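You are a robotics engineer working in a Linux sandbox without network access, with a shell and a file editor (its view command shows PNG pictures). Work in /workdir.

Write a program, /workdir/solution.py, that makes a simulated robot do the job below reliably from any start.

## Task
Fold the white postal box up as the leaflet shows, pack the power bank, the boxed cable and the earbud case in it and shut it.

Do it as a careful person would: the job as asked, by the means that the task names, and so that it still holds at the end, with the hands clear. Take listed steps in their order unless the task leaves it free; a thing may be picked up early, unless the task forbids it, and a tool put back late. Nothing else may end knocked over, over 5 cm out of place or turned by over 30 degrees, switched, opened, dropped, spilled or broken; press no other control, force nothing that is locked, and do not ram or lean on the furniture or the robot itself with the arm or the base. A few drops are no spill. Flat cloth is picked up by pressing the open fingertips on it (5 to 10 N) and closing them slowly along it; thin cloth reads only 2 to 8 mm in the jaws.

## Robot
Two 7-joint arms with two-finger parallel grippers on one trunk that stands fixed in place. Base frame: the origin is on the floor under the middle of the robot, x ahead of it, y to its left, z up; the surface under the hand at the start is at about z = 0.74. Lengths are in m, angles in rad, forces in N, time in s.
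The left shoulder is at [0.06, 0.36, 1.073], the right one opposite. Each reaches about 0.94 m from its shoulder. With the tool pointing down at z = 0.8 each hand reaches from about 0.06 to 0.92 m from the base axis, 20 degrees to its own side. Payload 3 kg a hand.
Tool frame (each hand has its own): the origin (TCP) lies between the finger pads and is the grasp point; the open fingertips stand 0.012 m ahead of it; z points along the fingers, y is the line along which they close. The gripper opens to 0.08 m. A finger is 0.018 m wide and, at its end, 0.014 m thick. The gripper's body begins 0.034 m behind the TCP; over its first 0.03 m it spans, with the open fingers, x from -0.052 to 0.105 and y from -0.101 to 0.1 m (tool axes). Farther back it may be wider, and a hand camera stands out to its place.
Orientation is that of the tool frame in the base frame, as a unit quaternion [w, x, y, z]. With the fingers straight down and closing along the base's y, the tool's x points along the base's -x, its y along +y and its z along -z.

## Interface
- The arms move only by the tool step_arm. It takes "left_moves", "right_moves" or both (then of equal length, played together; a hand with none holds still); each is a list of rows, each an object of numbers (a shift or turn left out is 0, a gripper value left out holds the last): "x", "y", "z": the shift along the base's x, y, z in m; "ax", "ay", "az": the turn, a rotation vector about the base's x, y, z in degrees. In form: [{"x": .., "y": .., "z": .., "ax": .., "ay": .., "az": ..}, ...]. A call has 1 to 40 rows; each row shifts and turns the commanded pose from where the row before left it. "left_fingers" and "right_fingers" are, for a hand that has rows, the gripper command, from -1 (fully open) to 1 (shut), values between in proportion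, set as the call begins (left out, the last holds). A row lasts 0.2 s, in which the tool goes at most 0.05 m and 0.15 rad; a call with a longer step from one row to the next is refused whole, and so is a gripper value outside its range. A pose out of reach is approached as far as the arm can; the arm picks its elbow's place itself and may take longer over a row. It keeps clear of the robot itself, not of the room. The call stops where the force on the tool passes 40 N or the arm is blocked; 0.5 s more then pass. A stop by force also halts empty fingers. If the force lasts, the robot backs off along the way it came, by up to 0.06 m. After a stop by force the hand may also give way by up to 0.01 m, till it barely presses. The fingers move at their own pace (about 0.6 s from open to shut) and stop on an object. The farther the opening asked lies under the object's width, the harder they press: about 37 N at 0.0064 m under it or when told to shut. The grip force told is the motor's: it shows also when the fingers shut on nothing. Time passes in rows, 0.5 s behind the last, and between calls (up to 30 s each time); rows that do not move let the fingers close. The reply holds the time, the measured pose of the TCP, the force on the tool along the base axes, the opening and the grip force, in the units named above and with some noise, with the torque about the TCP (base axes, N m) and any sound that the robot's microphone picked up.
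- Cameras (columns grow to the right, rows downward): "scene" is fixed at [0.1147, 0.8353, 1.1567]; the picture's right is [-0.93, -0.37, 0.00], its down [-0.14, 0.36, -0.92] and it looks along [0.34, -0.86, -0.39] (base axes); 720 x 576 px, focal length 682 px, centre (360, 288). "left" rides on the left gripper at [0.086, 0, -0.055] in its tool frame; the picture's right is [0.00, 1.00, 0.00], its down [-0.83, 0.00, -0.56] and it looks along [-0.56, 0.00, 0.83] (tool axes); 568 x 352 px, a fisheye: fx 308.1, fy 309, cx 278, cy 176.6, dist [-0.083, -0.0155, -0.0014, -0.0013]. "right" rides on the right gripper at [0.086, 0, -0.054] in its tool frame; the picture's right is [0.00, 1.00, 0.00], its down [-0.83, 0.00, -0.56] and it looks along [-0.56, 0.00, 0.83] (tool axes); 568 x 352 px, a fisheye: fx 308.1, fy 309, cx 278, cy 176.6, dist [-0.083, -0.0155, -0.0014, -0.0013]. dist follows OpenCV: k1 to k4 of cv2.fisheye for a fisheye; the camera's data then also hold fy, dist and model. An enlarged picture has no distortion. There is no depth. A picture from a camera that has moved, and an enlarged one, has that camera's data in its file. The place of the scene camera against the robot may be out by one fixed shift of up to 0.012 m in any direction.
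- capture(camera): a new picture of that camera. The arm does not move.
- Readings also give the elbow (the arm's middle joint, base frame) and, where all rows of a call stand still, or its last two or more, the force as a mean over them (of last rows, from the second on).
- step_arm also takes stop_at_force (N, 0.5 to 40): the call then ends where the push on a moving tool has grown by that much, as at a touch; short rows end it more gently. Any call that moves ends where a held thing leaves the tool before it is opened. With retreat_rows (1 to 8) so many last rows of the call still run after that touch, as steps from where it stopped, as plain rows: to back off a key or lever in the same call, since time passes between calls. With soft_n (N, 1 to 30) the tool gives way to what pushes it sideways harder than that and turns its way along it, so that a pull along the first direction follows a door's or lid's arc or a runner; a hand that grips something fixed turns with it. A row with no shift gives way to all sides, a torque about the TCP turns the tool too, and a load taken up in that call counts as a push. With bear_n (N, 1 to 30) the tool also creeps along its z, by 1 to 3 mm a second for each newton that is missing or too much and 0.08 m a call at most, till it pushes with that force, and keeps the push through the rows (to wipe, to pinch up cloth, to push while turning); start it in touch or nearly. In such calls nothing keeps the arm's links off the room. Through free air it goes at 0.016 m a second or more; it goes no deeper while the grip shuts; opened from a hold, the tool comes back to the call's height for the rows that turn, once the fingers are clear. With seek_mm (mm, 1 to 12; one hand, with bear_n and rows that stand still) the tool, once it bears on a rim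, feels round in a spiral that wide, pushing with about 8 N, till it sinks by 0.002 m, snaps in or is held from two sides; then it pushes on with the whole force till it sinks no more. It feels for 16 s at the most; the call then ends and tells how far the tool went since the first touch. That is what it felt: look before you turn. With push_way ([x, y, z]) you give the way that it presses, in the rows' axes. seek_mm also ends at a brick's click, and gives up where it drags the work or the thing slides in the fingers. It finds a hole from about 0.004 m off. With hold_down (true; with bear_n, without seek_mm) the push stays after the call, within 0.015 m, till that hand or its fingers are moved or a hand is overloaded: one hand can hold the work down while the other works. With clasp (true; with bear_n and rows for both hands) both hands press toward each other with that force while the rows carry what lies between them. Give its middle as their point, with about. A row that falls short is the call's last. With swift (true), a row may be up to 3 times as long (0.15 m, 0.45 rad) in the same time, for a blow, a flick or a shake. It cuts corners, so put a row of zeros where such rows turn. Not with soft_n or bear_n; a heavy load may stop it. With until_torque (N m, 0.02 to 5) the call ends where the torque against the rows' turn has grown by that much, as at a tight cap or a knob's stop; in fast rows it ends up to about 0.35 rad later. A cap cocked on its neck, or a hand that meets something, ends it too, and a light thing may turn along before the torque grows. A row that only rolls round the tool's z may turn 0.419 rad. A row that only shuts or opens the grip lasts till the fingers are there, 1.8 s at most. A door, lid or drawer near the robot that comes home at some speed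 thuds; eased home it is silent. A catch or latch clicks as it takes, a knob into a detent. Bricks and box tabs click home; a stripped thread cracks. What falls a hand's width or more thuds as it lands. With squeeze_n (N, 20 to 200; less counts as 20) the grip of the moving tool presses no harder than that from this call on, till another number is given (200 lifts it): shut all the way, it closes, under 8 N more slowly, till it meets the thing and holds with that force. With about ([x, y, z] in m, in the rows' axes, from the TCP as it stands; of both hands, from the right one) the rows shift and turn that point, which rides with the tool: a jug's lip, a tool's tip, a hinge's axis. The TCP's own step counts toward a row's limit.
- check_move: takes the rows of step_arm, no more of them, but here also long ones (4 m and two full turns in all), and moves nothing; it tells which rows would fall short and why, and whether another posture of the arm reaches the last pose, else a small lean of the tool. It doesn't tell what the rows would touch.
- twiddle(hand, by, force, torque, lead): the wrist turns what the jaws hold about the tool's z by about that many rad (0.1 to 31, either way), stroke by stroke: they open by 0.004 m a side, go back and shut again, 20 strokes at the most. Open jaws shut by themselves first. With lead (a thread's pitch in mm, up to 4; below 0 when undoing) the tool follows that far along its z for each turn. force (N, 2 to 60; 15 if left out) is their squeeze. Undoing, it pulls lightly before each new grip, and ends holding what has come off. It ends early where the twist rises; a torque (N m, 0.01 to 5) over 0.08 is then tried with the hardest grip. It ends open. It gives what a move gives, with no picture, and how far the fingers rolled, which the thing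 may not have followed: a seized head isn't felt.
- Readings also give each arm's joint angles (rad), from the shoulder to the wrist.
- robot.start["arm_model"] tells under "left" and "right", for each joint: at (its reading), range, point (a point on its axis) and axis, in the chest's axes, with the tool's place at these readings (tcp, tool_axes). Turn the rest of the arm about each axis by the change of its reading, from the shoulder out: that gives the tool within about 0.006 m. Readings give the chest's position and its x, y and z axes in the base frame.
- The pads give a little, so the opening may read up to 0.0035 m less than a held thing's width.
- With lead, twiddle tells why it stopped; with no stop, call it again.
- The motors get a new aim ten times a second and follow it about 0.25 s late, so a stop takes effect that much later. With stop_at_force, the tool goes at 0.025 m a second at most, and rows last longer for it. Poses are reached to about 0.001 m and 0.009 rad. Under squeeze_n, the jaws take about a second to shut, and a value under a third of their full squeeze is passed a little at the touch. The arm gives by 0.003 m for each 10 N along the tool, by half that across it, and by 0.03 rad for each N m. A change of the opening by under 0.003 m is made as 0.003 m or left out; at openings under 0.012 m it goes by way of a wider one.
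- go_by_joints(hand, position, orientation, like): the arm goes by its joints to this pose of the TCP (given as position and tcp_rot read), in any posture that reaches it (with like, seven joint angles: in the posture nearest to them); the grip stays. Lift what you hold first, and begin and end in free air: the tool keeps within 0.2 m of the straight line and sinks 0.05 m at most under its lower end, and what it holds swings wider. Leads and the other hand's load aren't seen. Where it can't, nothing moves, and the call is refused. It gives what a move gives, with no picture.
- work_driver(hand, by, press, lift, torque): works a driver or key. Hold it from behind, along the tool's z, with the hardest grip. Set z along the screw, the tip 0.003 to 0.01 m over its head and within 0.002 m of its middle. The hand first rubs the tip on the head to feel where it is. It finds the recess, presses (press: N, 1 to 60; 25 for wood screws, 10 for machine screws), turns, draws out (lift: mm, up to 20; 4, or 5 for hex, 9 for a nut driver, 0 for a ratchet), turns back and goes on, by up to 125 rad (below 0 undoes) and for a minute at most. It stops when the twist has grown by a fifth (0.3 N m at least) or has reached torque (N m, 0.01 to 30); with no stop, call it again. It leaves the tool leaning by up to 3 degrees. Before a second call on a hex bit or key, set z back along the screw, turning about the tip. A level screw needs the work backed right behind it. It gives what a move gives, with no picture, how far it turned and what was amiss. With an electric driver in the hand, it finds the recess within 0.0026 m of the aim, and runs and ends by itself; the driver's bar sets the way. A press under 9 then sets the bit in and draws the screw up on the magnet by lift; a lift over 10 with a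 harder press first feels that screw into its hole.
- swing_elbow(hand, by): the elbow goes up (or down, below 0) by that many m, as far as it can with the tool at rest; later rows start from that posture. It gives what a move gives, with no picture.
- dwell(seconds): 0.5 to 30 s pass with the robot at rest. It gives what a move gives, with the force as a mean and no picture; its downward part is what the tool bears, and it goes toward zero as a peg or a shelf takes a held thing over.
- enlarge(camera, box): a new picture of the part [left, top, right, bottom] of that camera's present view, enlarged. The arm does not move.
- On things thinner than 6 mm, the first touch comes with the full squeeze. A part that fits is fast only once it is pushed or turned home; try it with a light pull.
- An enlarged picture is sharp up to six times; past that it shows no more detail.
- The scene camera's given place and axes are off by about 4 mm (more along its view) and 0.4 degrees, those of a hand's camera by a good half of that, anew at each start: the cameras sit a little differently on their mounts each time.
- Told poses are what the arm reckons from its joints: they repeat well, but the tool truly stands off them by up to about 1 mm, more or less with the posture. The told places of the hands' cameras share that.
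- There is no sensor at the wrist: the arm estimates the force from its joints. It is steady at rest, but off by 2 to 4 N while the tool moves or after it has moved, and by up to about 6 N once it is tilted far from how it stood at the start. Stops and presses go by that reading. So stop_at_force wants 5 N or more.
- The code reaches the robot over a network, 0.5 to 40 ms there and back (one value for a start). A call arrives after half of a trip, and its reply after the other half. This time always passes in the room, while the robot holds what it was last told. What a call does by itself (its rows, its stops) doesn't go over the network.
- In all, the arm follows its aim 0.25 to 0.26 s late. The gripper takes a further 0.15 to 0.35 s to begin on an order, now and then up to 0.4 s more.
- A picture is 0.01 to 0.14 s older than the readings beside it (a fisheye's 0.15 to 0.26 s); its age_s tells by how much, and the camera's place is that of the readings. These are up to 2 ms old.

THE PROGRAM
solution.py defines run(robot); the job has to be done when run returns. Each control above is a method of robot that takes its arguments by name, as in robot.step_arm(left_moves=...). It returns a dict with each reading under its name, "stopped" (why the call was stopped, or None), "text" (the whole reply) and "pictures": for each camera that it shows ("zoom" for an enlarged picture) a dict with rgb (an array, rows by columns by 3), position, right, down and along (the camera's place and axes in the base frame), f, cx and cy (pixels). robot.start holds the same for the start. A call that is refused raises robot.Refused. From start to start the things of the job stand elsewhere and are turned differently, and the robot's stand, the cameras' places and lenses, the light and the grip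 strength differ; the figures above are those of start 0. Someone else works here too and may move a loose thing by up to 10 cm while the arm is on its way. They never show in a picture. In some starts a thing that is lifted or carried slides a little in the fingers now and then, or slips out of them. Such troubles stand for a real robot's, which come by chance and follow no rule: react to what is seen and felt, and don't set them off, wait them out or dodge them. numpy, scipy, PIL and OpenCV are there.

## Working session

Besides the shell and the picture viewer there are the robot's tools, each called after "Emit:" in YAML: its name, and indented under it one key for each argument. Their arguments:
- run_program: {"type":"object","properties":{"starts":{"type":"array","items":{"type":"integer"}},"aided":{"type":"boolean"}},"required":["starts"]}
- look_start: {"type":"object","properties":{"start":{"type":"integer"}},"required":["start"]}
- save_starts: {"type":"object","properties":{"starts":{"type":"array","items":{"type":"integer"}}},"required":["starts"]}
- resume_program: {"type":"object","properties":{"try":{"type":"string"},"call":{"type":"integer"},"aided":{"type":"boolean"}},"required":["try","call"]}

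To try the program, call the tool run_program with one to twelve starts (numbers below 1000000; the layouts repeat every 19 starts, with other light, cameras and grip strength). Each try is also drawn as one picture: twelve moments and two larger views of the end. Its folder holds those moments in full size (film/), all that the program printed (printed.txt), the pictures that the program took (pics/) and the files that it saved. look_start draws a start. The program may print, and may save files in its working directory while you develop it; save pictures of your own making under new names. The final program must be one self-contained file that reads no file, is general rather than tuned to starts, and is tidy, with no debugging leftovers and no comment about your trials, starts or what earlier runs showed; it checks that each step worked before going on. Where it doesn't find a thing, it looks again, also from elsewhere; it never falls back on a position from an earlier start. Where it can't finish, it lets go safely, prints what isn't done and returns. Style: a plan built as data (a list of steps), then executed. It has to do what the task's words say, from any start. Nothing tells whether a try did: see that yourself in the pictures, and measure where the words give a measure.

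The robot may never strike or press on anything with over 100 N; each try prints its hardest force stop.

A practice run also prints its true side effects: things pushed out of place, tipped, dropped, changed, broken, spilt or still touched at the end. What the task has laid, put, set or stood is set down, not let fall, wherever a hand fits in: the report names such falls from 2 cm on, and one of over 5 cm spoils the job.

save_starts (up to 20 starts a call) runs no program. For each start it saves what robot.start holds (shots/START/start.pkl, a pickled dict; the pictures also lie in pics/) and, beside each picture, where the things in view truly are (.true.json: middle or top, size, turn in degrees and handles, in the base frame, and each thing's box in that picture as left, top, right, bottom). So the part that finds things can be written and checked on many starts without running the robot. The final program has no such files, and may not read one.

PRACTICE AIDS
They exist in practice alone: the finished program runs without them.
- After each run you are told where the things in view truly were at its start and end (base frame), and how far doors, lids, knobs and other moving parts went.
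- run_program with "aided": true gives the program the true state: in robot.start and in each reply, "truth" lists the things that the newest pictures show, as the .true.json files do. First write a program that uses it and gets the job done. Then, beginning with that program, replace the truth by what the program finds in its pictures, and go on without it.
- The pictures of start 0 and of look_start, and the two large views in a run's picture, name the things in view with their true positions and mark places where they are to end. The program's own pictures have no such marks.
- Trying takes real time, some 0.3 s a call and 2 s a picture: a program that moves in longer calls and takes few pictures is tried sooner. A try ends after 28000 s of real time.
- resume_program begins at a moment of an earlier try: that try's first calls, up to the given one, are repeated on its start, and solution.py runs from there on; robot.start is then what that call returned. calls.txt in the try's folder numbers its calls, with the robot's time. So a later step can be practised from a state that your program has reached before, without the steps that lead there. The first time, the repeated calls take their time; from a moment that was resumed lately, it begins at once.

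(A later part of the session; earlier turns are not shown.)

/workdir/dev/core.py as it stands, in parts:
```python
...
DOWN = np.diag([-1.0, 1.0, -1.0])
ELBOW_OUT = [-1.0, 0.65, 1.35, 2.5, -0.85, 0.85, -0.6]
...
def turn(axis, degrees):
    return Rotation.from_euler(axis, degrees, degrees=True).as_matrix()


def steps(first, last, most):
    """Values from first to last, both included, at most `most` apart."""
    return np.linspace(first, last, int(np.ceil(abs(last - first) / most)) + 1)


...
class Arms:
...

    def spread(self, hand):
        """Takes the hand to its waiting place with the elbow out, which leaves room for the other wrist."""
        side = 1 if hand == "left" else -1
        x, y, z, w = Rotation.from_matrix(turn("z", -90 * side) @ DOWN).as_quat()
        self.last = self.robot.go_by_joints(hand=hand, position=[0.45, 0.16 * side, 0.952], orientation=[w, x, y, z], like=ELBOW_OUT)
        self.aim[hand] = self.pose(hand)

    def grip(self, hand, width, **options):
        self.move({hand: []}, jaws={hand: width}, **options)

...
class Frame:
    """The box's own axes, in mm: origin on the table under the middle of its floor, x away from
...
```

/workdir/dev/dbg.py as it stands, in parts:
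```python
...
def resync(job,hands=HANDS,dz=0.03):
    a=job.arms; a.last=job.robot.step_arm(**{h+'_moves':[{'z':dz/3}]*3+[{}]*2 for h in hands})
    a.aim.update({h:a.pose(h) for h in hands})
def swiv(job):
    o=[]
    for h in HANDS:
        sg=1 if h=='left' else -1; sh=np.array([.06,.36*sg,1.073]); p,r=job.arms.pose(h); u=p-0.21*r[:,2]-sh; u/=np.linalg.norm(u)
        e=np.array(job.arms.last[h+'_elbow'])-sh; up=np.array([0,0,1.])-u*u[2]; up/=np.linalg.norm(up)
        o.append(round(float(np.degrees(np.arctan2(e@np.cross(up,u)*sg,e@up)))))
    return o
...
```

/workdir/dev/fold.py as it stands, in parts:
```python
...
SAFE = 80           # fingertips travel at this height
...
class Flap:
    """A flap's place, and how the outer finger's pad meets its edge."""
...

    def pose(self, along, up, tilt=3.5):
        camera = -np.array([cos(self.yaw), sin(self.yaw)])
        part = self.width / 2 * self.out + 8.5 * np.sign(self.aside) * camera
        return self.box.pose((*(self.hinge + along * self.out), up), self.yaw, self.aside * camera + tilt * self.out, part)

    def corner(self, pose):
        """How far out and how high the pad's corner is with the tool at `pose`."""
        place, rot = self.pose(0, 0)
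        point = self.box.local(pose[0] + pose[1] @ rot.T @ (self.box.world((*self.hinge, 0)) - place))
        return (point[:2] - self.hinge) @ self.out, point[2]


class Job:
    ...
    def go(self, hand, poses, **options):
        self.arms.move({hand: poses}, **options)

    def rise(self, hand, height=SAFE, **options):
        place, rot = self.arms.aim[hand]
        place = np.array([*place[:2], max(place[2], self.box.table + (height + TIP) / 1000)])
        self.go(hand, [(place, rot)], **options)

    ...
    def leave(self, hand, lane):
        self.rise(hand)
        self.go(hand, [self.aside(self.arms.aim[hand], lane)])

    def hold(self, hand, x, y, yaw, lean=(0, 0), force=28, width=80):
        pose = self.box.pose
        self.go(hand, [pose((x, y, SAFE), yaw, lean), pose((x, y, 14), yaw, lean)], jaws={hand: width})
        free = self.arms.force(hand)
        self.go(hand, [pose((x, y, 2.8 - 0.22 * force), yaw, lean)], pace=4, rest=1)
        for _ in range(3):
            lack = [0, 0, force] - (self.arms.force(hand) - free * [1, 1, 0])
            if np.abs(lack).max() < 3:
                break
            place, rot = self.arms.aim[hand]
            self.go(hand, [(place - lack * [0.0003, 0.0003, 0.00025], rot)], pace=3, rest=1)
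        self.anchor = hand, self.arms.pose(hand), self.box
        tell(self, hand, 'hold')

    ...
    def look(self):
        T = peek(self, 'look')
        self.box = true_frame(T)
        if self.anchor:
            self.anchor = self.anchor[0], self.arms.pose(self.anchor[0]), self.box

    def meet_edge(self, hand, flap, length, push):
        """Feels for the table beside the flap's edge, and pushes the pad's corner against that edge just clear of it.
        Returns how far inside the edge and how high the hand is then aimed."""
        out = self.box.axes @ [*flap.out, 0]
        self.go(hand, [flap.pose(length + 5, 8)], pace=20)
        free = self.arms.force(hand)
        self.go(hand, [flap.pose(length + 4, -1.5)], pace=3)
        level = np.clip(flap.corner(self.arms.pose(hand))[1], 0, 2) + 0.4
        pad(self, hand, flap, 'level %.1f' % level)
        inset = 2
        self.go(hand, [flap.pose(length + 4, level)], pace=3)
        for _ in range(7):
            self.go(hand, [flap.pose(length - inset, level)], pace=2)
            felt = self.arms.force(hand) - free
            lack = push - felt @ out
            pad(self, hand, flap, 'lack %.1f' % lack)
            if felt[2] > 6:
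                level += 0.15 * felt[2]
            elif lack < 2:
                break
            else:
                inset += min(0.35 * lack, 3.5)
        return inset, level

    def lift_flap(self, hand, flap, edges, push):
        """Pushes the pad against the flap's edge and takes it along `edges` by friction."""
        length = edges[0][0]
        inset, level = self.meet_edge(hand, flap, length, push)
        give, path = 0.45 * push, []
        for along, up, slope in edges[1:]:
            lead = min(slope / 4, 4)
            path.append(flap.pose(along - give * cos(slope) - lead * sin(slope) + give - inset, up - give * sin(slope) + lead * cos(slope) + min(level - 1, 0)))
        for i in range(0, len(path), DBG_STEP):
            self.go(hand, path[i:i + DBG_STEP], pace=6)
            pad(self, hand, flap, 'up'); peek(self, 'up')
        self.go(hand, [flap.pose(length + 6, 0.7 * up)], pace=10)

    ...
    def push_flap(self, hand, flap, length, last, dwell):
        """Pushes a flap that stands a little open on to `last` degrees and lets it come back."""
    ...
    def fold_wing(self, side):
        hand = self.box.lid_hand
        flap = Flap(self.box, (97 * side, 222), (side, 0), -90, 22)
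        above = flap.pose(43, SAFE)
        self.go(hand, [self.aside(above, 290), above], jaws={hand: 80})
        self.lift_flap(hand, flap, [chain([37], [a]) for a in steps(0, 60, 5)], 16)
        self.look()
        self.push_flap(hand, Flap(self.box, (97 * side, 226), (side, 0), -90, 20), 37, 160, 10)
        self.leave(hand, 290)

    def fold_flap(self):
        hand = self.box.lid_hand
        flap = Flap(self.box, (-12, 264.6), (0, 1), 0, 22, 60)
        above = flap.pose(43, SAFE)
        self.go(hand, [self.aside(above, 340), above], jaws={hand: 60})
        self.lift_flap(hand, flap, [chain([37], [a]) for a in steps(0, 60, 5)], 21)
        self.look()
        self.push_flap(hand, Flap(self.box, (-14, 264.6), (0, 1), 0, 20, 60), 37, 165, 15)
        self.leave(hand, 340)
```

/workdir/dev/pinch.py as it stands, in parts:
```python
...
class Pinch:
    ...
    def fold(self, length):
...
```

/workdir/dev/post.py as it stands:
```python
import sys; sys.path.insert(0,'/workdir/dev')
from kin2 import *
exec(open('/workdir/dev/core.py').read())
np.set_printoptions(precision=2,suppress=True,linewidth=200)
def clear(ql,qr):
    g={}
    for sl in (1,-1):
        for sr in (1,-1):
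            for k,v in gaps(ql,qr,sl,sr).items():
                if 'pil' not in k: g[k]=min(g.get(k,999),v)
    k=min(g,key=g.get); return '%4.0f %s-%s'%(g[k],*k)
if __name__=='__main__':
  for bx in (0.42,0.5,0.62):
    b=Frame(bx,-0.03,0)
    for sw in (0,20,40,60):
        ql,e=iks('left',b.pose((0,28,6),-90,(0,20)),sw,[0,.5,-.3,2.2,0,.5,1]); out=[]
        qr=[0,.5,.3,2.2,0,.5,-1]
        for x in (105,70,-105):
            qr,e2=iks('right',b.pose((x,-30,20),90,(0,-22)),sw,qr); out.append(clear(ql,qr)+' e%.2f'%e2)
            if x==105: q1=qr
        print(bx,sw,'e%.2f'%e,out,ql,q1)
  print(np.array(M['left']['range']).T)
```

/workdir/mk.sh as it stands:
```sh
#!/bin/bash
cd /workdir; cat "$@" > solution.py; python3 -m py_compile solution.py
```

Emit:
resume_program:
  try: "058_start5"
  call: 208
  aided: true

```text
start 5: the program crashed; ended at 359 s after 26 calls; force stops 1, the hardest at 40 N; side effects: post box lid is still touched; picture: runs/060_start5/film.png
truly, at the start (base frame, m): white postal box middle [0.451, 0.046, 0.741], turned 2.0 degrees; power bank middle [0.5, 0.49, 0.75], turned 94.0 degrees; white postal box inside top [0.451, 0.047, 0.743], turned 2.0 degrees; boxed cable middle [0.575, -0.237, 0.75], turned 54.0 degrees; earbud case middle [0.457, -0.36, 0.75], turned -166.0 degrees; white postal box right lid wing middle [0.558, 0.246, 0.741], turned to 0.0 degrees (shut 90.0, open 0.0); box leaflet middle [0.844, 0.251, 0.873], turned -95.0 degrees; white postal box inner wall middle [0.457, -0.105, 0.741], turned to 0.0 degrees (shut 90.0, open 0.0); white postal box right back ear middle [0.572, 0.149, 0.741], turned to 0.0 degrees (shut 90.0, open 0.0); white postal box wall top middle [0.456,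 -0.079, 0.741], turned to -0.0 degrees (shut 90.0, open 0.0); white postal box right front ear middle [0.579, -0.052, 0.741], turned to -0.0 degrees (shut 90.0, open 0.0); white postal box front wall middle [0.455, -0.054, 0.741], turned to -0.0 degrees (shut 90.0, open 0.0); white postal box lid middle [0.444, 0.239, 0.741], turned to 0.0 degrees (shut 90.0, open 0.0); white postal box lid flap middle [0.441, 0.328, 0.741], turned to 0.0 degrees (shut 90.0, open 0.0); white postal box back wall middle [0.448, 0.145, 0.741], turned to -0.0 degrees (shut 90.0, open 0.0); white postal box right side middle [0.575, 0.05, 0.741], turned to 0.0 degrees (shut 90.0, open 0.0)
truly, at the end (base frame, m): white postal box middle [0.47, -0.06, 0.742], turned 1.0 degrees; power bank middle [0.5, 0.49, 0.75], turned 94.0 degrees; white postal box lid middle [0.466, 0.133, 0.741], turned to 0.0 degrees (shut 90.0, open 0.0); white postal box left lid wing middle [0.353, 0.134, 0.748], turned to 21.0 degrees (shut 90.0, open 0.0); white postal box back wall middle [0.468, 0.039, 0.742], turned to -0.0 degrees (shut 90.0, open 0.0); white postal box right lid wing middle [0.562, 0.138, 0.759], turned to 94.7 degrees (shut 90.0, open 0.0); white postal box lid flap middle [0.464, 0.222, 0.742], turned to 0.1 degrees (shut 90.0, open 0.0); white postal box right back ear middle [0.545, 0.014, 0.764], turned to 90.9 degrees (shut 90.0, open 0.0); white postal box left back ear middle [0.393, 0.011, 0.763], turned to 90.7 degrees (shut 90.0, open 0.0); white postal box left side middle [0.369, -0.062, 0.764], turned to 91.6 degrees (shut 90.0, open 0.0); white postal box inner wall middle [0.471, -0.13, 0.765], turned to 97.3 degrees (shut 90.0, open 0.0); box leaflet middle [0.844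, 0.251, 0.873], turned -95.0 degrees
truly, parts that move: white postal box right lid wing turns from 90 (shut) to 0 (open) degrees: 0 at the start, 0 to 94.7 on the way, 94.7 at the end; white postal box inner wall turns from 90 (shut) to 0 (open) degrees: 0 at the start, 0 to 97.3 on the way, 97.3 at the end; white postal box right back ear turns from 90 (shut) to 0 (open) degrees: 0 at the start, 0 to 91.2 on the way, 90.9 at the end; white postal box wall top turns from 90 (shut) to 0 (open) degrees: -0 at the start, -0 to 81.7 on the way, 81.7 at the end; white postal box right front ear turns from 90 (shut) to 0 (open) degrees: -0 at the start, -0 to -0 on the way, -0 at the end; white postal box front wall turns from 90 (shut) to 0 (open) degrees: -0 at the start, -0 to -0 on the way, -0 at the end; white postal box lid turns from 90 (shut) to 0 (open) degrees: 0 at the start, 0 to 0.1 on the way, 0 at the end; white postal box lid flap turns from 90 (shut) to 0 (open) degrees: 0 at the start, 0 to 0.1 on the way, 0.1 at the end
  ## look t=329 (array([-0.3, -2. ,  2. ]), 3.0, 0) rlwing=95 rbear=91 lbear=91 lside=92 iwall=97 wtop=82
    hold r [  0.9 134.5   5. ] err [0.8 1.1 8.6] F [-1.4 -2.6 16.9] o=70.6
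  ## look t=338 (array([  13.8, -107.4,    2. ]), 3.0, 0) rbear=91 rlwing=95 lbear=91 rside=89 lside=92 wtop=82 iwall=97
0.4704218207353723 -0.05780498680149376 2.7244692919161713
    hold r [ -0.1 177.8   5.1] err [ 1.3  2.3 12.9] F [-1.2 -0.9 27.2] o=70.6
  ## look t=343 (array([-0.4, -0.2,  1. ]), 3.0, 0) rlwing=95 lbear=91 rbear=91 lside=92 iwall=97 wtop=82
    level 1.2 pad [41.8  0.8] cmd [41.  -1.5] tilt 2.6 F [ 3.  13.2] [5, 50]
    lack 11.5 pad [37.1  1.1] cmd [35.   1.2] tilt 3.0 F [6.4 4.8] [5, 50]
    lack 3.9 pad [35.3  1. ] cmd [31.5  1.2] tilt 2.7 F [14.1  6.7] [5, 50]
    lack 7.3 pad [35.1  1. ] cmd [31.5  2.2] tilt 2.8 F [10.7  3.7] [5, 50]
    lack 6.2 pad [33.7  1.2] cmd [29.   2.2] tilt 2.7 F [11.7  1.3] [6, 50]
    lack 0.5 pad [32.5  1.3] cmd [26.8  2.2] tilt 2.5 F [17.5  2.8] [6, 50]
    up pad [16.7 29.1] cmd [ 8.4 27.8] tilt 1.8 F [18.9 16.2] [21, 50]
  ## up t=358 (array([ 0.6, -1.5,  2. ]), 1.0, 0) llwing=49 rlwing=95 lbear=91 rbear=91 lside=92 iwall=97 wtop=82
Traceback (most recent call last):
  File "solution.py", line 442, in run
    j.fold_wing(-1); j.look(); print('CALL',j.arms.last['clock'],j.box.x,j.box.y,j.box.yaw)
    ~~~~~~~~~~~^^^^
  File "solution.py", line 421, in fold_wing
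    self.lift_flap(hand, flap, [chain([37], [a]) for a in steps(0, 60, 5)], 16)
    ~~~~~~~~~~~~~~^^^^^^^^^^^^^^^^^^^^^^^^^^^^^^^^^^^^^^^^^^^^^^^^^^^^^^^^^^^^^
  File "solution.py", line 293, in lift_flap
    self.go(hand, [flap.pose(length + 6, 0.7 * up)], pace=10)
    ~~~~~~~^^^^^^^^^^^^^^^^^^^^^^^^^^^^^^^^^^^^^^^^^^^^^^^^^^
  File "solution.py", line 215, in go
    self.arms.move({hand: poses}, **options)
    ~~~~~~~~~~~~~~^^^^^^^^^^^^^^^^^^^^^^^^^^
  File "solution.py", line 85, in move
    raise Failed("the arm stopped: %s" % trouble)
<run_path>.Failed: the arm stopped: stopped in row 2 (right hand): the force on the tool passed its limit at 40 N (the readings are from after the stop) (hand on the other arm); the commanded pose is now the measured one
```

```bash
cd /workdir && tail -3 runs/060_start5/calls.txt; sed -i 's/Flap(self.box, (97 \* side, 222), (side, 0), -90, 22)/Flap(self.box, (97 * side, 226), (side, 0), -90, 22)/; s/Flap(self.box, (97 \* side, 226), (side, 0), -90, 20), 37, 160, 10/Flap(self.box, (97 * side, 228), (side, 0), -90, 22), 37, 160, 10/' dev/fold.py
cat > dev/e24.py <<'E'

def run(robot):
    j=Job(robot); b=j.box=Frame(0.47,-0.06,1); W,L=b.front_hand,b.lid_hand
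    j.leave(L,300)
    resync(j,(W,),0.03); j.look(); b=j.box
    j.hold(W,0,178,90,(0,-20),force=30,width=70); j.look()
    j.push_flap(L, Flap(j.box, (-97, 228), (-1, 0), -90, 22), 37, 160, 10); j.leave(L,300)
    j.look(); print('CALL',j.arms.last['clock'],j.box.x,j.box.y,j.box.yaw)
    j.rise(W); b=j.box
    j.go(W,[b.pose((22,120,SAFE),180,(20,0))])
    j.hold(W,18,170,180,(20,0),force=30,width=70); j.look()
    print(j.arms.last['left_joint angles'])
    j.go(L,[b.pose((-20,380,SAFE),-90),b.pose((-20,380,SAFE),0,(-22,0))])
    print(j.arms.last['left_joint angles'])
    j.fold_flap(); j.look(); print('CALL',j.arms.last['clock'],j.box.x,j.box.y,j.box.yaw)
E
./mk.sh dev/core.py dev/dbg.py dev/fold.py dev/e24.py
```

```text
232 358.1 s step_arm
233 358.1 s capture
234 359.0 s step_arm
```

Emit:
resume_program:
  try: "060_start5"
  call: 234
  aided: true

```text
start 5: the program crashed; ended at 401 s after 26 calls; force stops 1, the hardest at 40 N; side effects: post box lid is still touched; picture: runs/061_start5/film.png
truly, at the start (base frame, m): white postal box middle [0.451, 0.046, 0.741], turned 2.0 degrees; power bank middle [0.5, 0.49, 0.75], turned 94.0 degrees; white postal box inside top [0.451, 0.047, 0.743], turned 2.0 degrees; boxed cable middle [0.575, -0.237, 0.75], turned 54.0 degrees; earbud case middle [0.457, -0.36, 0.75], turned -166.0 degrees; white postal box right lid wing middle [0.558, 0.246, 0.741], turned to 0.0 degrees (shut 90.0, open 0.0); box leaflet middle [0.844, 0.251, 0.873], turned -95.0 degrees; white postal box inner wall middle [0.457, -0.105, 0.741], turned to 0.0 degrees (shut 90.0, open 0.0); white postal box right back ear middle [0.572, 0.149, 0.741], turned to 0.0 degrees (shut 90.0, open 0.0); white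 postal box wall top middle [0.456, -0.079, 0.741], turned to -0.0 degrees (shut 90.0, open 0.0); white postal box right front ear middle [0.579, -0.052, 0.741], turned to -0.0 degrees (shut 90.0, open 0.0); white postal box front wall middle [0.455, -0.054, 0.741], turned to -0.0 degrees (shut 90.0, open 0.0); white postal box lid middle [0.444, 0.239, 0.741], turned to 0.0 degrees (shut 90.0, open 0.0); white postal box lid flap middle [0.441, 0.328, 0.741], turned to 0.0 degrees (shut 90.0, open 0.0); white postal box back wall middle [0.448, 0.145, 0.741], turned to -0.0 degrees (shut 90.0, open 0.0); white postal box right side middle [0.575, 0.05, 0.741], turned to 0.0 degrees (shut 90.0, open 0.0)
truly, at the end (base frame, m): white postal box middle [0.47, -0.06, 0.742], turned 1.0 degrees; power bank middle [0.5, 0.49, 0.75], turned 94.0 degrees; boxed cable middle [0.575, -0.237, 0.75], turned 54.0 degrees; earbud case middle [0.457, -0.36, 0.75], turned -166.0 degrees; white postal box lid middle [0.466, 0.133, 0.741], turned to 0.1 degrees (shut 90.0, open 0.0); white postal box right lid wing middle [0.562, 0.138, 0.759], turned to 94.7 degrees (shut 90.0, open 0.0); white postal box back wall middle [0.468, 0.039, 0.741], turned to -0.0 degrees (shut 90.0, open 0.0); white postal box right back ear middle [0.545, 0.014, 0.764], turned to 90.9 degrees (shut 90.0, open 0.0); white postal box lid flap middle [0.464, 0.223, 0.742], turned to 0.1 degrees (shut 90.0, open 0.0); white postal box left lid wing middle [0.371, 0.134, 0.759], turned to 95.3 degrees (shut 90.0, open 0.0); white postal box left back ear middle [0.393, 0.011, 0.763], turned to 90.7 degrees (shut 90.0, open 0.0); white postal box left side middle [0.369, -0.062, 0.764], turned to 91.6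 degrees (shut 90.0, open 0.0); white postal box inner wall middle [0.472, -0.13, 0.765], turned to 97.3 degrees (shut 90.0, open 0.0); white postal box wall top middle [0.472, -0.134, 0.787], turned to 81.7 degrees (shut 90.0, open 0.0); box leaflet middle [0.844, 0.251, 0.873], turned -95.0 degrees
truly, parts that move: white postal box right lid wing turns from 90 (shut) to 0 (open) degrees: 0 at the start, 0 to 94.7 on the way, 94.7 at the end; white postal box inner wall turns from 90 (shut) to 0 (open) degrees: 0 at the start, 0 to 97.3 on the way, 97.3 at the end; white postal box right back ear turns from 90 (shut) to 0 (open) degrees: 0 at the start, 0 to 91.2 on the way, 90.9 at the end; white postal box wall top turns from 90 (shut) to 0 (open) degrees: -0 at the start, -0 to 81.7 on the way, 81.7 at the end; white postal box right front ear turns from 90 (shut) to 0 (open) degrees: -0 at the start, -0 to -0 on the way, -0 at the end; white postal box front wall turns from 90 (shut) to 0 (open) degrees: -0 at the start, -0 to -0 on the way, -0 at the end; white postal box lid turns from 90 (shut) to 0 (open) degrees: 0 at the start, 0 to 0.1 on the way, 0.1 at the end; white postal box lid flap turns from 90 (shut) to 0 (open) degrees: 0 at the start, 0 to 0.1 on the way, 0.1 at the end
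  ## look t=363 (array([0., 1., 2.]), 1.0, 0) rlwing=95 llwing=21 lbear=91 rbear=91 lside=92 iwall=97
    hold r [  0.6 177.4   5.7] err [ 1.5  2.  12.3] F [ 0.2  1.1 27.2] o=70.6
  ## look t=368 (array([-0.3,  0.3,  2. ]), 1.0, 0) rlwing=95 llwing=21 lbear=91 rbear=91 lside=92 iwall=97 wtop=82
    over l [-30.8 221.   18.8] err [-0.3  0.9  0.5] F [-3.3  3.3  3.6] o=79.9
  ## over t=375 (array([-0.4,  0.3,  2. ]), 1.0, 0) llwing=159 rlwing=95 lbear=91 rbear=91 lside=92 iwall=97 wtop=82
  ## look t=390 (array([-0.4,  0.3,  2. ]), 1.0, 0) rlwing=95 llwing=95 lbear=91 rbear=91 lside=92 iwall=97 wtop=82
CALL 390.1 0.4703831302729093 -0.0593316566187317 1.0860922496721375
    hold r [ 18.4 170.6   5.5] err [ 2.6  2.7 11.9] F [-1.8 -2.7 29.4] o=70.2
  ## look t=400 (array([-0.4, -0.7,  2. ]), 1.0, 0) rlwing=95 rbear=91 llwing=95 lbear=91 lside=92 iwall=97 wtop=82
[-1.052, 0.862, 1.426, 2.578, 1.92, -0.529, -3.365]
Traceback (most recent call last):
  File "solution.py", line 447, in run
    j.go(L,[b.pose((-20,380,SAFE),-90),b.pose((-20,380,SAFE),0,(-22,0))])
    ~~~~^^^^^^^^^^^^^^^^^^^^^^^^^^^^^^^^^^^^^^^^^^^^^^^^^^^^^^^^^^^^^^^^^
  File "solution.py", line 215, in go
    self.arms.move({hand: poses}, **options)
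    ~~~~~~~~~~~~~~^^^^^^^^^^^^^^^^^^^^^^^^^^
  File "solution.py", line 85, in move
    raise Failed("the arm stopped: %s" % trouble)
<run_path>.Failed: the arm stopped: row 2 (row 2: joint 6, 7 at its end (1 is at the shoulder); short by 0.012 m and 0.052 rad)
```

```bash
cd /workdir && cat > dev/k1.py <<'E'
import sys; sys.path.insert(0,'/workdir/dev')
from post import *
exec(open('/workdir/dev/fold.py').read())
print(np.array(M['left']['range']).T); print(np.array(M['right']['range']).T)
for bx,by in ((0.42,-0.06),(0.47,-0.06),(0.55,-0.06)):
  b=Frame(bx,by,0)
  P={'hold28':b.pose((0,28,3),-90,(0,20)),'hold250':b.pose((0,250,3),-90,(0,20)),
     'farwing':Flap(b,(97,226),(1,0),-90,22).pose(37,0),'nearwing':Flap(b,(-97,226),(-1,0),-90,22).pose(37,0),'nearlane':Flap(b,(-97,300),(-1,0),-90,22).pose(37,80),
     'flap':Flap(b,(-12,264.6),(0,1),0,22,60).pose(37,0),'flap180':Flap(b,(12,264.6),(0,1),-180,22,60).pose(37,0)}
  for k,p in P.items():
    s=''
    for sw in (20,50,70):
        q,e=iks('left',p,sw,ELBOW_OUT); s+=' %s%s'%(np.round(q,1),'!' if e>.01 else ' ')
    print(bx,k.ljust(9),s)
E
python3 dev/k1.py
```

```text
[[-2.86 -1.73 -2.86  0.1  -2.86 -0.58 -3.65]
 [ 2.86  1.73  2.86  3.04  2.86  3.12  2.08]]
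[[-2.86 -1.73 -2.86  0.1  -2.86 -0.58 -3.65]
 [ 2.86  1.73  2.86  3.04  2.86  3.12  2.08]]
0.42 hold28     [ 0.1  0.7  0.5  2.3 -0.8  0.  -0.3]  [-0.4  1.1  1.   2.2 -1.5  0.5  0.1]  [-0.6  1.4  1.1  2.2 -1.7  0.8  0.1] 
0.42 hold250    [-0.5  0.6  0.6  2.7 -0.6 -0.1 -0.9]  [-1.1  1.   1.   2.6 -1.6  0.4 -0.3]  [-1.3  1.3  1.1  2.6 -1.7  0.8 -0.4] 
0.42 farwing    [-0.3  0.6  0.6  2.4  0.3  0.2 -1.6]  [-0.9  1.1  1.   2.3 -1.1  0.5 -0.6]  [-1.   1.4  1.1  2.3 -1.4  0.8 -0.5] 
0.42 nearwing   [-0.4  0.6  0.7  2.5 -2.9 -0.   1.4]  [-1.   1.   0.9  2.7 -2.1  0.4  0.2]  [-1.3  1.3  1.   2.8 -2.1  0.7 -0. ] 
0.42 nearlane   [-1.5  0.4  1.3  3.  -1.1  0.1 -0.7]  [-1.7  0.8  1.3  3.  -1.5  0.4 -0.5]  [-1.8  1.2  1.3  3.  -1.7  0.8 -0.5] 
0.42 flap       [ 0.4  0.5  0.2  2.8  0.4 -0.6  0.1]! [ 0.2  0.5  0.4  2.8  0.5 -0.6 -0.1]! [ 0.1  0.5  0.4  2.8  0.6 -0.6 -0.1]!
0.42 flap180    [-0.5  0.6  0.7  2.4 -0.3  0.6 -2.6]  [-0.9  1.   1.1  2.4 -1.   1.  -2.2]  [-1.1  1.3  1.2  2.4 -1.2  1.2 -2.1] 
0.47 hold28     [ 0.1  0.7  0.5  2.2 -0.3  0.1 -0.8]  [-0.4  1.1  0.9  2.1 -1.4  0.5 -0.1]  [-0.6  1.4  1.1  2.1 -1.6  0.8 -0.1] 
0.47 hold250    [-0.4  0.6  0.7  2.6  0.3  0.  -1.7]  [-1.   1.   1.   2.4 -1.4  0.5 -0.5]  [-1.2  1.3  1.1  2.4 -1.6  0.8 -0.4] 
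0.47 farwing    [-0.3  0.7  0.6  2.2  0.2  0.3 -1.6]  [-0.8  1.1  1.   2.2 -1.   0.5 -0.8]  [-1.   1.4  1.1  2.1 -1.3  0.8 -0.6] 
0.47 nearwing   [-0.4  0.7  0.6  2.4 -2.5 -0.1  0.9]  [-1.   1.   0.9  2.6 -1.9  0.4  0. ]  [-1.2  1.3  1.   2.7 -1.9  0.7 -0.1] 
0.47 nearlane   [-1.4  0.3  1.6  3.   0.4  0.  -1.8]  [-1.6  0.9  1.3  2.9 -1.4  0.5 -0.5]  [-1.7  1.2  1.3  2.8 -1.6  0.8 -0.5] 
0.47 flap       [ 0.   0.6  0.5  2.7  0.7 -0.6 -0.3]  [-0.1  0.6  0.6  2.6  0.8 -0.6 -0.4]! [-0.1  0.6  0.6  2.6  0.8 -0.6 -0.5]!
0.47 flap180    [-0.4  0.6  0.6  2.3 -0.3  0.7 -2.7]  [-0.9  1.   1.1  2.2 -0.9  1.  -2.3]  [-1.   1.3  1.2  2.2 -1.2  1.3 -2.1] 
0.55 hold28     [ 0.1  0.8  0.5  2.  -0.1  0.2 -1. ]  [-0.3  1.2  0.9  1.9 -1.2  0.5 -0.3]  [-0.5  1.4  1.1  1.9 -1.5  0.8 -0.3] 
0.55 hold250    [-0.4  0.7  0.6  2.3  0.1  0.2 -1.5]  [-0.9  1.1  1.   2.2 -1.2  0.5 -0.7]  [-1.1  1.4  1.1  2.2 -1.5  0.8 -0.6] 
0.55 farwing    [-0.2  0.8  0.5  1.9  0.1  0.5 -1.5]  [-0.7  1.2  0.9  1.9 -0.8  0.6 -0.9]  [-0.8  1.4  1.2  1.8 -1.2  0.9 -0.8] 
0.55 nearwing   [-0.4  0.6  0.6  2.6 -0.7 -0.1 -0.8]  [-1.   1.   1.   2.5 -1.6  0.4 -0.3]  [-1.1  1.3  1.1  2.5 -1.7  0.7 -0.3] 
0.55 nearlane   [-1.1  0.4  1.2  2.8  0.2  0.2 -1.7]  [-1.4  0.9  1.2  2.6 -1.2  0.5 -0.7]  [-1.5  1.2  1.3  2.6 -1.5  0.8 -0.6] 
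0.55 flap       [-0.   0.7  0.5  2.4  1.  -0.5 -0.7]  [-0.2  0.8  0.7  2.3  1.1 -0.6 -1. ]  [-0.2  0.8  0.7  2.3  1.2 -0.6 -1. ]!
0.55 flap180    [-0.3  0.7  0.5  2.  -0.3  0.9 -2.7]  [-0.7  1.1  1.   1.9 -0.9  1.1 -2.4]  [-0.9  1.4  1.2  1.9 -1.1  1.4 -2.2] 
```

```bash
cd /workdir && grep -n "390\.\|389\.\|391\." runs/061_start5/calls.txt; python3 - <<'E'
s=open('dev/fold.py').read()
s=s.replace("Flap(self.box, (-12, 264.6), (0, 1), 0, 22, 60)","Flap(self.box, (20, 264.6), (0, 1), -180, 22, 60)").replace("Flap(self.box, (-14, 264.6), (0, 1), 0, 20, 60)","Flap(self.box, (22, 264.6), (0, 1), -180, 22, 60)")
s=s.replace('''    def hold(self''','''    def park(self, hand, y, yaw, x=0):
        """Takes the hand aside and gives its arm a fresh posture there, with the elbow out."""
        self.leave(hand, y)
        self.rise(hand, 150)
        self.arms.by_joints(hand, self.box.pose((x, y, 150), yaw))

    def hold(self''',1)
open('dev/fold.py','w').write(s)
s=open('dev/core.py').read()
a=s.index('    def spread'); b=s.index('    def grip')
s=s[:a]+'''    def by_joints(self, hand, pose):
        """Takes the hand to the pose with the elbow out, which leaves room for the other wrist."""
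        x, y, z, w = map(float, Rotation.from_matrix(pose[1]).as_quat())
        self.last = self.robot.go_by_joints(hand=hand, position=list(map(float, pose[0])), orientation=[w, x, y, z], like=ELBOW_OUT)
        self.aim[hand] = self.pose(hand)

    def spread(self, hand):
        side = 1 if hand == "left" else -1
        self.by_joints(hand, ([0.45, 0.16 * side, 0.952], turn("z", -90 * side) @ DOWN))

'''+s[b:]
open('dev/core.py','w').write(s)
E
cat > dev/e24.py <<'E'

def run(robot):
    j=Job(robot); b=j.box=Frame(0.4704,-0.0593,1.09); W,L=b.front_hand,b.lid_hand
    resync(j,(W,),0.03)
    j.park(W,-20,0); j.park(L,340,-180,30); print(j.arms.last['left_joint angles'],j.arms.last['right_joint angles'],swiv(j))
    j.hold(W,-12,170,0,(-20,0),force=30,width=70); j.look()
    j.fold_flap(); j.look(); print('CALL',j.arms.last['clock'],j.box.x,j.box.y,j.box.yaw)
    print(j.arms.last['left_joint angles'],j.arms.last['right_joint angles'],swiv(j))
E
./mk.sh dev/core.py dev/dbg.py dev/fold.py dev/e24.py
```

```text
249:249 389.2 s step_arm
250:250 390.1 s step_arm
251:251 390.2 s capture
252:252 391.4 s step_arm
```

Emit:
resume_program:
  try: "061_start5"
  call: 251
  aided: true

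```text
start 5: the program crashed; ended at 400 s after 8 calls; force stops 1, the hardest at 40 N; side effects: none; picture: runs/062_start5/film.png
truly, at the start (base frame, m): white postal box middle [0.451, 0.046, 0.741], turned 2.0 degrees; power bank middle [0.5, 0.49, 0.75], turned 94.0 degrees; white postal box inside top [0.451, 0.047, 0.743], turned 2.0 degrees; boxed cable middle [0.575, -0.237, 0.75], turned 54.0 degrees; earbud case middle [0.457, -0.36, 0.75], turned -166.0 degrees; white postal box right lid wing middle [0.558, 0.246, 0.741], turned to 0.0 degrees (shut 90.0, open 0.0); box leaflet middle [0.844, 0.251, 0.873], turned -95.0 degrees; white postal box inner wall middle [0.457, -0.105, 0.741], turned to 0.0 degrees (shut 90.0, open 0.0); white postal box right back ear middle [0.572, 0.149, 0.741], turned to 0.0 degrees (shut 90.0, open 0.0); white postal box wall top middle [0.456, -0.079, 0.741], turned to -0.0 degrees (shut 90.0, open 0.0); white postal box right front ear middle [0.579, -0.052, 0.741], turned to -0.0 degrees (shut 90.0, open 0.0); white postal box front wall middle [0.455, -0.054, 0.741], turned to -0.0 degrees (shut 90.0, open 0.0); white postal box lid middle [0.444, 0.239, 0.741], turned to 0.0 degrees (shut 90.0, open 0.0); white postal box lid flap middle [0.441, 0.328, 0.741], turned to 0.0 degrees (shut 90.0, open 0.0); white postal box back wall middle [0.448, 0.145, 0.741], turned to -0.0 degrees (shut 90.0, open 0.0); white postal box right side middle [0.575, 0.05, 0.741], turned to 0.0 degrees (shut 90.0, open 0.0)
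truly, at the end (base frame, m): white postal box middle [0.47, -0.061, 0.742], turned 1.0 degrees; power bank middle [0.5, 0.49, 0.75], turned 94.0 degrees; white postal box inside top [0.47, -0.059, 0.743], turned 1.0 degrees; boxed cable middle [0.575, -0.237, 0.75], turned 54.0 degrees; earbud case middle [0.457, -0.36, 0.75], turned -166.0 degrees; white postal box wall top middle [0.471, -0.134, 0.787], turned to 81.7 degrees (shut 90.0, open 0.0); white postal box inner wall middle [0.471, -0.13, 0.765], turned to 97.3 degrees (shut 90.0, open 0.0); white postal box lid flap middle [0.464, 0.222, 0.742], turned to 0.1 degrees (shut 90.0, open 0.0); white postal box front wall middle [0.471, -0.137, 0.764], turned to 89.4 degrees (shut 90.0, open 0.0); white postal box left side middle [0.369, -0.063, 0.764], turned to 91.6 degrees (shut 90.0, open 0.0); white postal box right side middle [0.572, -0.059, 0.764], turned to 88.8 degrees (shut 90.0, open 0.0); white postal box left lid wing middle [0.37, 0.134, 0.759], turned to 95.3 degrees (shut 90.0, open 0.0); white postal box right back ear middle [0.545, 0.014, 0.764], turned to 90.9 degrees (shut 90.0, open 0.0); white postal box left back ear middle [0.393, 0.011, 0.763], turned to 90.7 degrees (shut 90.0, open 0.0); white postal box lid middle [0.466, 0.133, 0.741], turned to 0.0 degrees (shut 90.0, open 0.0); white postal box back wall middle [0.468, 0.039, 0.742], turned to -0.0 degrees (shut 90.0, open 0.0)
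truly, parts that move: white postal box right lid wing turns from 90 (shut) to 0 (open) degrees: 0 at the start, 0 to 94.7 on the way, 94.7 at the end; white postal box inner wall turns from 90 (shut) to 0 (open) degrees: 0 at the start, 0 to 97.3 on the way, 97.3 at the end; white postal box right back ear turns from 90 (shut) to 0 (open) degrees: 0 at the start, 0 to 90.9 on the way, 90.9 at the end; white postal box wall top turns from 90 (shut) to 0 (open) degrees: -0 at the start, -0 to 81.7 on the way, 81.7 at the end; white postal box right front ear turns from 90 (shut) to 0 (open) degrees: -0 at the start, -0 to -0 on the way, -0 at the end; white postal box front wall turns from 90 (shut) to 0 (open) degrees: -0 at the start, -0 to 89.4 on the way, 89.4 at the end; white postal box lid turns from 90 (shut) to 0 (open) degrees: 0 at the start, 0 to 0 on the way, 0 at the end; white postal box lid flap turns from 90 (shut) to 0 (open) degrees: 0 at the start, 0 to 0.1 on the way, 0.1 at the end
Traceback (most recent call last):
  File "solution.py", line 448, in run
    j.park(W,-20,0); j.park(L,340,-180,30); print(j.arms.last['left_joint angles'],j.arms.last['right_joint angles'],swiv(j))
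                     ~~~~~~^^^^^^^^^^^^^^^
  File "solution.py", line 237, in park
    self.rise(hand, 150)
    ~~~~~~~~~^^^^^^^^^^^
  File "solution.py", line 223, in rise
    self.go(hand, [(place, rot)], **options)
    ~~~~~~~^^^^^^^^^^^^^^^^^^^^^^^^^^^^^^^^^
  File "solution.py", line 218, in go
    self.arms.move({hand: poses}, **options)
    ~~~~~~~~~~~~~~^^^^^^^^^^^^^^^^^^^^^^^^^^
  File "solution.py", line 85, in move
    raise Failed("the arm stopped: %s" % trouble)
<run_path>.Failed: the arm stopped: row 1 (row 1: joint 6, 7 at its end (1 is at the shoulder); short by 0.011 m and 0.0 rad)
```

```bash
cd /workdir && sed -i 's/j.park(L,340,-180,30);/j.arms.by_joints(L,b.pose((30,340,150),-180));/' dev/e24.py && ./mk.sh dev/core.py dev/dbg.py dev/fold.py dev/e24.py
```

```text
(no output)
```

Emit:
resume_program:
  try: "061_start5"
  call: 251
  aided: true

```text
start 5: the program ran to its end; ended at 454 s after 34 calls; force stops 0; side effects: post box back is still touched; post box lid is still touched; picture: runs/063_start5/film.png
truly, at the start (base frame, m): white postal box middle [0.451, 0.046, 0.741], turned 2.0 degrees; power bank middle [0.5, 0.49, 0.75], turned 94.0 degrees; white postal box inside top [0.451, 0.047, 0.743], turned 2.0 degrees; boxed cable middle [0.575, -0.237, 0.75], turned 54.0 degrees; earbud case middle [0.457, -0.36, 0.75], turned -166.0 degrees; white postal box right lid wing middle [0.558, 0.246, 0.741], turned to 0.0 degrees (shut 90.0, open 0.0); box leaflet middle [0.844, 0.251, 0.873], turned -95.0 degrees; white postal box inner wall middle [0.457, -0.105, 0.741], turned to 0.0 degrees (shut 90.0, open 0.0); white postal box right back ear middle [0.572, 0.149, 0.741], turned to 0.0 degrees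 (shut 90.0, open 0.0); white postal box wall top middle [0.456, -0.079, 0.741], turned to -0.0 degrees (shut 90.0, open 0.0); white postal box right front ear middle [0.579, -0.052, 0.741], turned to -0.0 degrees (shut 90.0, open 0.0); white postal box front wall middle [0.455, -0.054, 0.741], turned to -0.0 degrees (shut 90.0, open 0.0); white postal box lid middle [0.444, 0.239, 0.741], turned to 0.0 degrees (shut 90.0, open 0.0); white postal box lid flap middle [0.441, 0.328, 0.741], turned to 0.0 degrees (shut 90.0, open 0.0); white postal box back wall middle [0.448, 0.145, 0.741], turned to -0.0 degrees (shut 90.0, open 0.0); white postal box right side middle [0.575, 0.05, 0.741], turned to 0.0 degrees (shut 90.0, open 0.0)
truly, at the end (base frame, m): white postal box middle [0.468, -0.063, 0.742], turned 1.0 degrees; power bank middle [0.5, 0.49, 0.75], turned 94.0 degrees; white postal box inside top [0.468, -0.062, 0.743], turned 1.0 degrees; white postal box lid middle [0.466, 0.13, 0.741], turned to 0.1 degrees (shut 90.0, open 0.0); white postal box back wall middle [0.467, 0.036, 0.741], turned to -0.1 degrees (shut 90.0, open 0.0); white postal box left lid wing middle [0.371, 0.132, 0.759], turned to 95.3 degrees (shut 90.0, open 0.0); white postal box lid flap middle [0.465, 0.219, 0.742], turned to 0.3 degrees (shut 90.0, open 0.0); white postal box right lid wing middle [0.562, 0.134, 0.759], turned to 94.7 degrees (shut 90.0, open 0.0); white postal box left back ear middle [0.392, 0.009, 0.763], turned to 90.7 degrees (shut 90.0, open 0.0); white postal box right back ear middle [0.544, 0.01, 0.764], turned to 90.9 degrees (shut 90.0, open 0.0); white postal box right side middle [0.57, -0.062, 0.764], turned to 88.8 degrees (shut 90.0, open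 0.0); white postal box inner wall middle [0.469, -0.133, 0.765], turned to 97.3 degrees (shut 90.0, open 0.0); white postal box wall top middle [0.469, -0.137, 0.787], turned to 81.7 degrees (shut 90.0, open 0.0); box leaflet middle [0.844, 0.251, 0.873], turned -95.0 degrees
truly, parts that move: white postal box right lid wing turns from 90 (shut) to 0 (open) degrees: 0 at the start, 0 to 94.7 on the way, 94.7 at the end; white postal box inner wall turns from 90 (shut) to 0 (open) degrees: 0 at the start, 0 to 97.3 on the way, 97.3 at the end; white postal box right back ear turns from 90 (shut) to 0 (open) degrees: 0 at the start, 0 to 90.9 on the way, 90.9 at the end; white postal box wall top turns from 90 (shut) to 0 (open) degrees: -0 at the start, -0 to 81.7 on the way, 81.7 at the end; white postal box right front ear turns from 90 (shut) to 0 (open) degrees: -0 at the start, -0 to -0 on the way, -0 at the end; white postal box front wall turns from 90 (shut) to 0 (open) degrees: -0 at the start, -0 to -0 on the way, -0 at the end; white postal box lid turns from 90 (shut) to 0 (open) degrees: 0 at the start, 0 to 0.1 on the way, 0.1 at the end; white postal box lid flap turns from 90 (shut) to 0 (open) degrees: 0 at the start, 0 to 1 on the way, 0.3 at the end
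[-1.415, 1.216, 1.606, 2.471, -1.314, 1.316, -2.096] [0.251, 0.134, 0.344, 2.403, -0.082, 0.614, 0.641] [71, 3]
    hold r [-11.9 169.8   5.9] err [ 2.   4.1 14.5] F [ 0.1  0.4 28. ] o=70.6
  ## look t=412 (array([-0.4, -1.7,  2. ]), 1.0, 0) llwing=95 rlwing=95 lbear=91 rbear=91 rside=89 iwall=97
    level 1.5 pad [41.5  1.1] cmd [41.  -1.5] tilt 3.1 F [2.4 4.6] [76, 7]
    lack 20.2 pad [36.8  1.8] cmd [35.   1.5] tilt 3.3 F [ 2.4 -0.2] [76, 7]
    lack 13.3 pad [36.   1.7] cmd [31.5  1.5] tilt 3.0 F [9.3 0.9] [76, 7]
    lack 7.6 pad [34.5  2.3] cmd [28.   1.5] tilt 2.9 F [15.  -0.4] [75, 7]
    lack 3.8 pad [33.1  1.9] cmd [25.3  1.5] tilt 2.7 F [18.8  0.9] [75, 7]
    lack 2.9 pad [32.4  2.2] cmd [24.   1.5] tilt 2.6 F [19.7 -0.2] [75, 7]
    lack 1.5 pad [32.   2.5] cmd [23.   1.5] tilt 2.6 F [21.1 -0.8] [75, 7]
    up pad [ 6.5 26.6] cmd [ 5.8 25.9] tilt 3.5 F [ 2.  -1.3] [76, 7]
  ## up t=425 (array([-1.6, -3.4,  2. ]), 0.0, 0) llwing=95 rlwing=95 lbear=91 rbear=91 lside=92
  ## look t=427 (array([-1.6, -3.4,  2. ]), 0.0, 0) llwing=95 rlwing=95 lbear=91 rbear=91 lside=92
    over l [ 13.1 207.6  15.4] err [-1.7  0.5  0.2] F [-1.1  0.2 -0.9] o=60.1
  ## over t=434 (array([-0.1, -0.2,  2. ]), 0.0, 0) rlwing=95 llwing=95 lbear=91 rbear=91 lside=92
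  ## look t=454 (array([-0.7,  0.5,  2. ]), 1.0, 0) llwing=95 rlwing=95 lbear=91 rbear=91
CALL 453.5 0.4682221080251519 -0.06339318786831959 0.5620829164174072
[-1.239, 1.306, 1.407, 2.265, -1.108, 1.445, -2.208] [0.871, 0.684, -0.019, 2.012, -0.899, 0.319, 1.688] [74, 7]
```

```bash
cd /workdir && grep -n " 41[0-3]\." runs/063_start5/calls.txt; python3 - <<'E'
s=open('dev/fold.py').read()
s=s.replace("def pose(self, along, up, tilt=3.5):","def pose(self, along, up, tilt=1.5):")
s=s.replace("level = np.clip(flap.corner(self.arms.pose(hand))[1], 0, 2) + 0.4","level = np.clip(flap.corner(self.arms.pose(hand))[1], -0.5, 1.5) - 0.4")
s=s.replace("        self.go(hand, [flap.pose(length + 4, level)], pace=3)\n","")
s=s.replace("self.go(hand, [flap.pose(length + 4, -1.5)], pace=3)","self.go(hand, [flap.pose(length + 4, -2)], pace=3)")
s=s.replace("self.go(hand, [flap.pose(length - inset, level)], pace=2)","self.go(hand, [flap.pose(length + 4, level)] * (inset == 2) + [flap.pose(length - inset, level)], pace=2)")
s=s.replace("+ min(level - 1, 0)))","- 0.5))")
s=s.replace("steps(0, 60, 5)], 21)","steps(0, 60, 5)], 18)")
open('dev/fold.py','w').write(s)
E
cat > dev/e24.py <<'E'

def run(robot):
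    j=Job(robot); b=j.box=Frame(0.4704,-0.0593,1.09); W,L=b.front_hand,b.lid_hand
    j.anchor=W,j.arms.pose(W),b; j.look()
    j.fold_flap(); j.look(); print('CALL',j.arms.last['clock'],j.box.x,j.box.y,j.box.yaw)
    print(j.arms.last['left_joint angles'],j.arms.last['right_joint angles'],swiv(j))
E
./mk.sh dev/core.py dev/dbg.py dev/fold.py dev/e24.py
```

```text
261:261 410.6 s step_arm
262:262 411.5 s step_arm
263:263 411.5 s capture
264:264 413.1 s step_arm
```

Emit:
resume_program:
  try: "063_start5"
  call: 263
  aided: true

```text
start 5: the program crashed; ended at 419 s after 6 calls; force stops 0; side effects: post box back is still touched; post box lid is still touched; post box flap is still touched; picture: runs/064_start5/film.png
truly, at the start (base frame, m): white postal box middle [0.451, 0.046, 0.741], turned 2.0 degrees; power bank middle [0.5, 0.49, 0.75], turned 94.0 degrees; white postal box inside top [0.451, 0.047, 0.743], turned 2.0 degrees; boxed cable middle [0.575, -0.237, 0.75], turned 54.0 degrees; earbud case middle [0.457, -0.36, 0.75], turned -166.0 degrees; white postal box right lid wing middle [0.558, 0.246, 0.741], turned to 0.0 degrees (shut 90.0, open 0.0); box leaflet middle [0.844, 0.251, 0.873], turned -95.0 degrees; white postal box inner wall middle [0.457, -0.105, 0.741], turned to 0.0 degrees (shut 90.0, open 0.0); white postal box right back ear middle [0.572, 0.149, 0.741], turned to 0.0 degrees (shut 90.0, open 0.0); white postal box wall top middle [0.456, -0.079, 0.741], turned to -0.0 degrees (shut 90.0, open 0.0); white postal box right front ear middle [0.579, -0.052, 0.741], turned to -0.0 degrees (shut 90.0, open 0.0); white postal box front wall middle [0.455, -0.054, 0.741], turned to -0.0 degrees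 (shut 90.0, open 0.0); white postal box lid middle [0.444, 0.239, 0.741], turned to 0.0 degrees (shut 90.0, open 0.0); white postal box lid flap middle [0.441, 0.328, 0.741], turned to 0.0 degrees (shut 90.0, open 0.0); white postal box back wall middle [0.448, 0.145, 0.741], turned to -0.0 degrees (shut 90.0, open 0.0); white postal box right side middle [0.575, 0.05, 0.741], turned to 0.0 degrees (shut 90.0, open 0.0)
truly, at the end (base frame, m): white postal box middle [0.47, -0.061, 0.742], turned 1.0 degrees; power bank middle [0.5, 0.49, 0.75], turned 94.0 degrees; white postal box inside top [0.47, -0.059, 0.743], turned 1.0 degrees; white postal box lid flap middle [0.464, 0.222, 0.742], turned to 0.3 degrees (shut 90.0, open 0.0); white postal box lid middle [0.466, 0.133, 0.741], turned to 0.1 degrees (shut 90.0, open 0.0); white postal box back wall middle [0.468, 0.039, 0.741], turned to -0.1 degrees (shut 90.0, open 0.0); white postal box left lid wing middle [0.37, 0.134, 0.759], turned to 95.3 degrees (shut 90.0, open 0.0); white postal box right lid wing middle [0.561, 0.137, 0.759], turned to 94.7 degrees (shut 90.0, open 0.0); white postal box left back ear middle [0.393, 0.011, 0.763], turned to 90.7 degrees (shut 90.0, open 0.0); white postal box right back ear middle [0.545, 0.014, 0.764], turned to 90.9 degrees (shut 90.0, open 0.0); white postal box left side middle [0.369, -0.063, 0.764], turned to 91.6 degrees (shut 90.0, open 0.0); white postal box right side middle [0.572, -0.059, 0.764], turned to 88.8 degrees (shut 90.0, open 0.0); white postal box inner wall middle [0.471, -0.13, 0.765], turned to 97.3 degrees (shut 90.0, open 0.0); white postal box wall top middle [0.471, -0.134, 0.787], turned to 81.7 degrees (shut 90.0, open 0.0);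 box leaflet middle [0.844, 0.251, 0.873], turned -95.0 degrees
truly, parts that move: white postal box right lid wing turns from 90 (shut) to 0 (open) degrees: 0 at the start, 0 to 94.7 on the way, 94.7 at the end; white postal box inner wall turns from 90 (shut) to 0 (open) degrees: 0 at the start, 0 to 97.3 on the way, 97.3 at the end; white postal box right back ear turns from 90 (shut) to 0 (open) degrees: 0 at the start, 0 to 90.9 on the way, 90.9 at the end; white postal box wall top turns from 90 (shut) to 0 (open) degrees: -0 at the start, -0 to 81.7 on the way, 81.7 at the end; white postal box right front ear turns from 90 (shut) to 0 (open) degrees: -0 at the start, -0 to -0 on the way, -0 at the end; white postal box front wall turns from 90 (shut) to 0 (open) degrees: -0 at the start, -0 to -0 on the way, -0 at the end; white postal box lid turns from 90 (shut) to 0 (open) degrees: 0 at the start, 0 to 0.1 on the way, 0.1 at the end; white postal box lid flap turns from 90 (shut) to 0 (open) degrees: 0 at the start, 0 to 0.3 on the way, 0.3 at the end
  ## look t=412 (array([-0.4, -1.7,  2. ]), 1.0, 0) llwing=95 rlwing=95 lbear=91 rbear=91 rside=89 iwall=97
    level 0.6 pad [41.3  1. ] cmd [41. -2.] tilt 1.9 F [2.1 9.2] [75, 7]
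    lack 13.5 pad [36.9  1.8] cmd [35.   0.6] tilt 1.4 F [5.9 1.1] [75, 7]
    lack 6.8 pad [36.4  1.7] cmd [31.5  0.6] tilt 1.2 F [12.6  2.8] [75, 7]
Traceback (most recent call last):
  File "solution.py", line 447, in run
    j.fold_flap(); j.look(); print('CALL',j.arms.last['clock'],j.box.x,j.box.y,j.box.yaw)
    ~~~~~~~~~~~^^
  File "solution.py", line 439, in fold_flap
    self.lift_flap(hand, flap, [chain([37], [a]) for a in steps(0, 60, 5)], 18)
    ~~~~~~~~~~~~~~^^^^^^^^^^^^^^^^^^^^^^^^^^^^^^^^^^^^^^^^^^^^^^^^^^^^^^^^^^^^^
  File "solution.py", line 293, in lift_flap
    inset, level = self.meet_edge(hand, flap, length, push)
                   ~~~~~~~~~~~~~~^^^^^^^^^^^^^^^^^^^^^^^^^^
  File "solution.py", line 278, in meet_edge
    self.go(hand, [flap.pose(length + 4, level)] * (inset == 2) + [flap.pose(length - inset, level)], pace=2)
                  ~~~~~~~~~~~~~~~~~~~~~~~~~~~~~~~^~~~~~~~~~~~~~
TypeError: can't multiply sequence by non-int of type 'numpy.bool'
```

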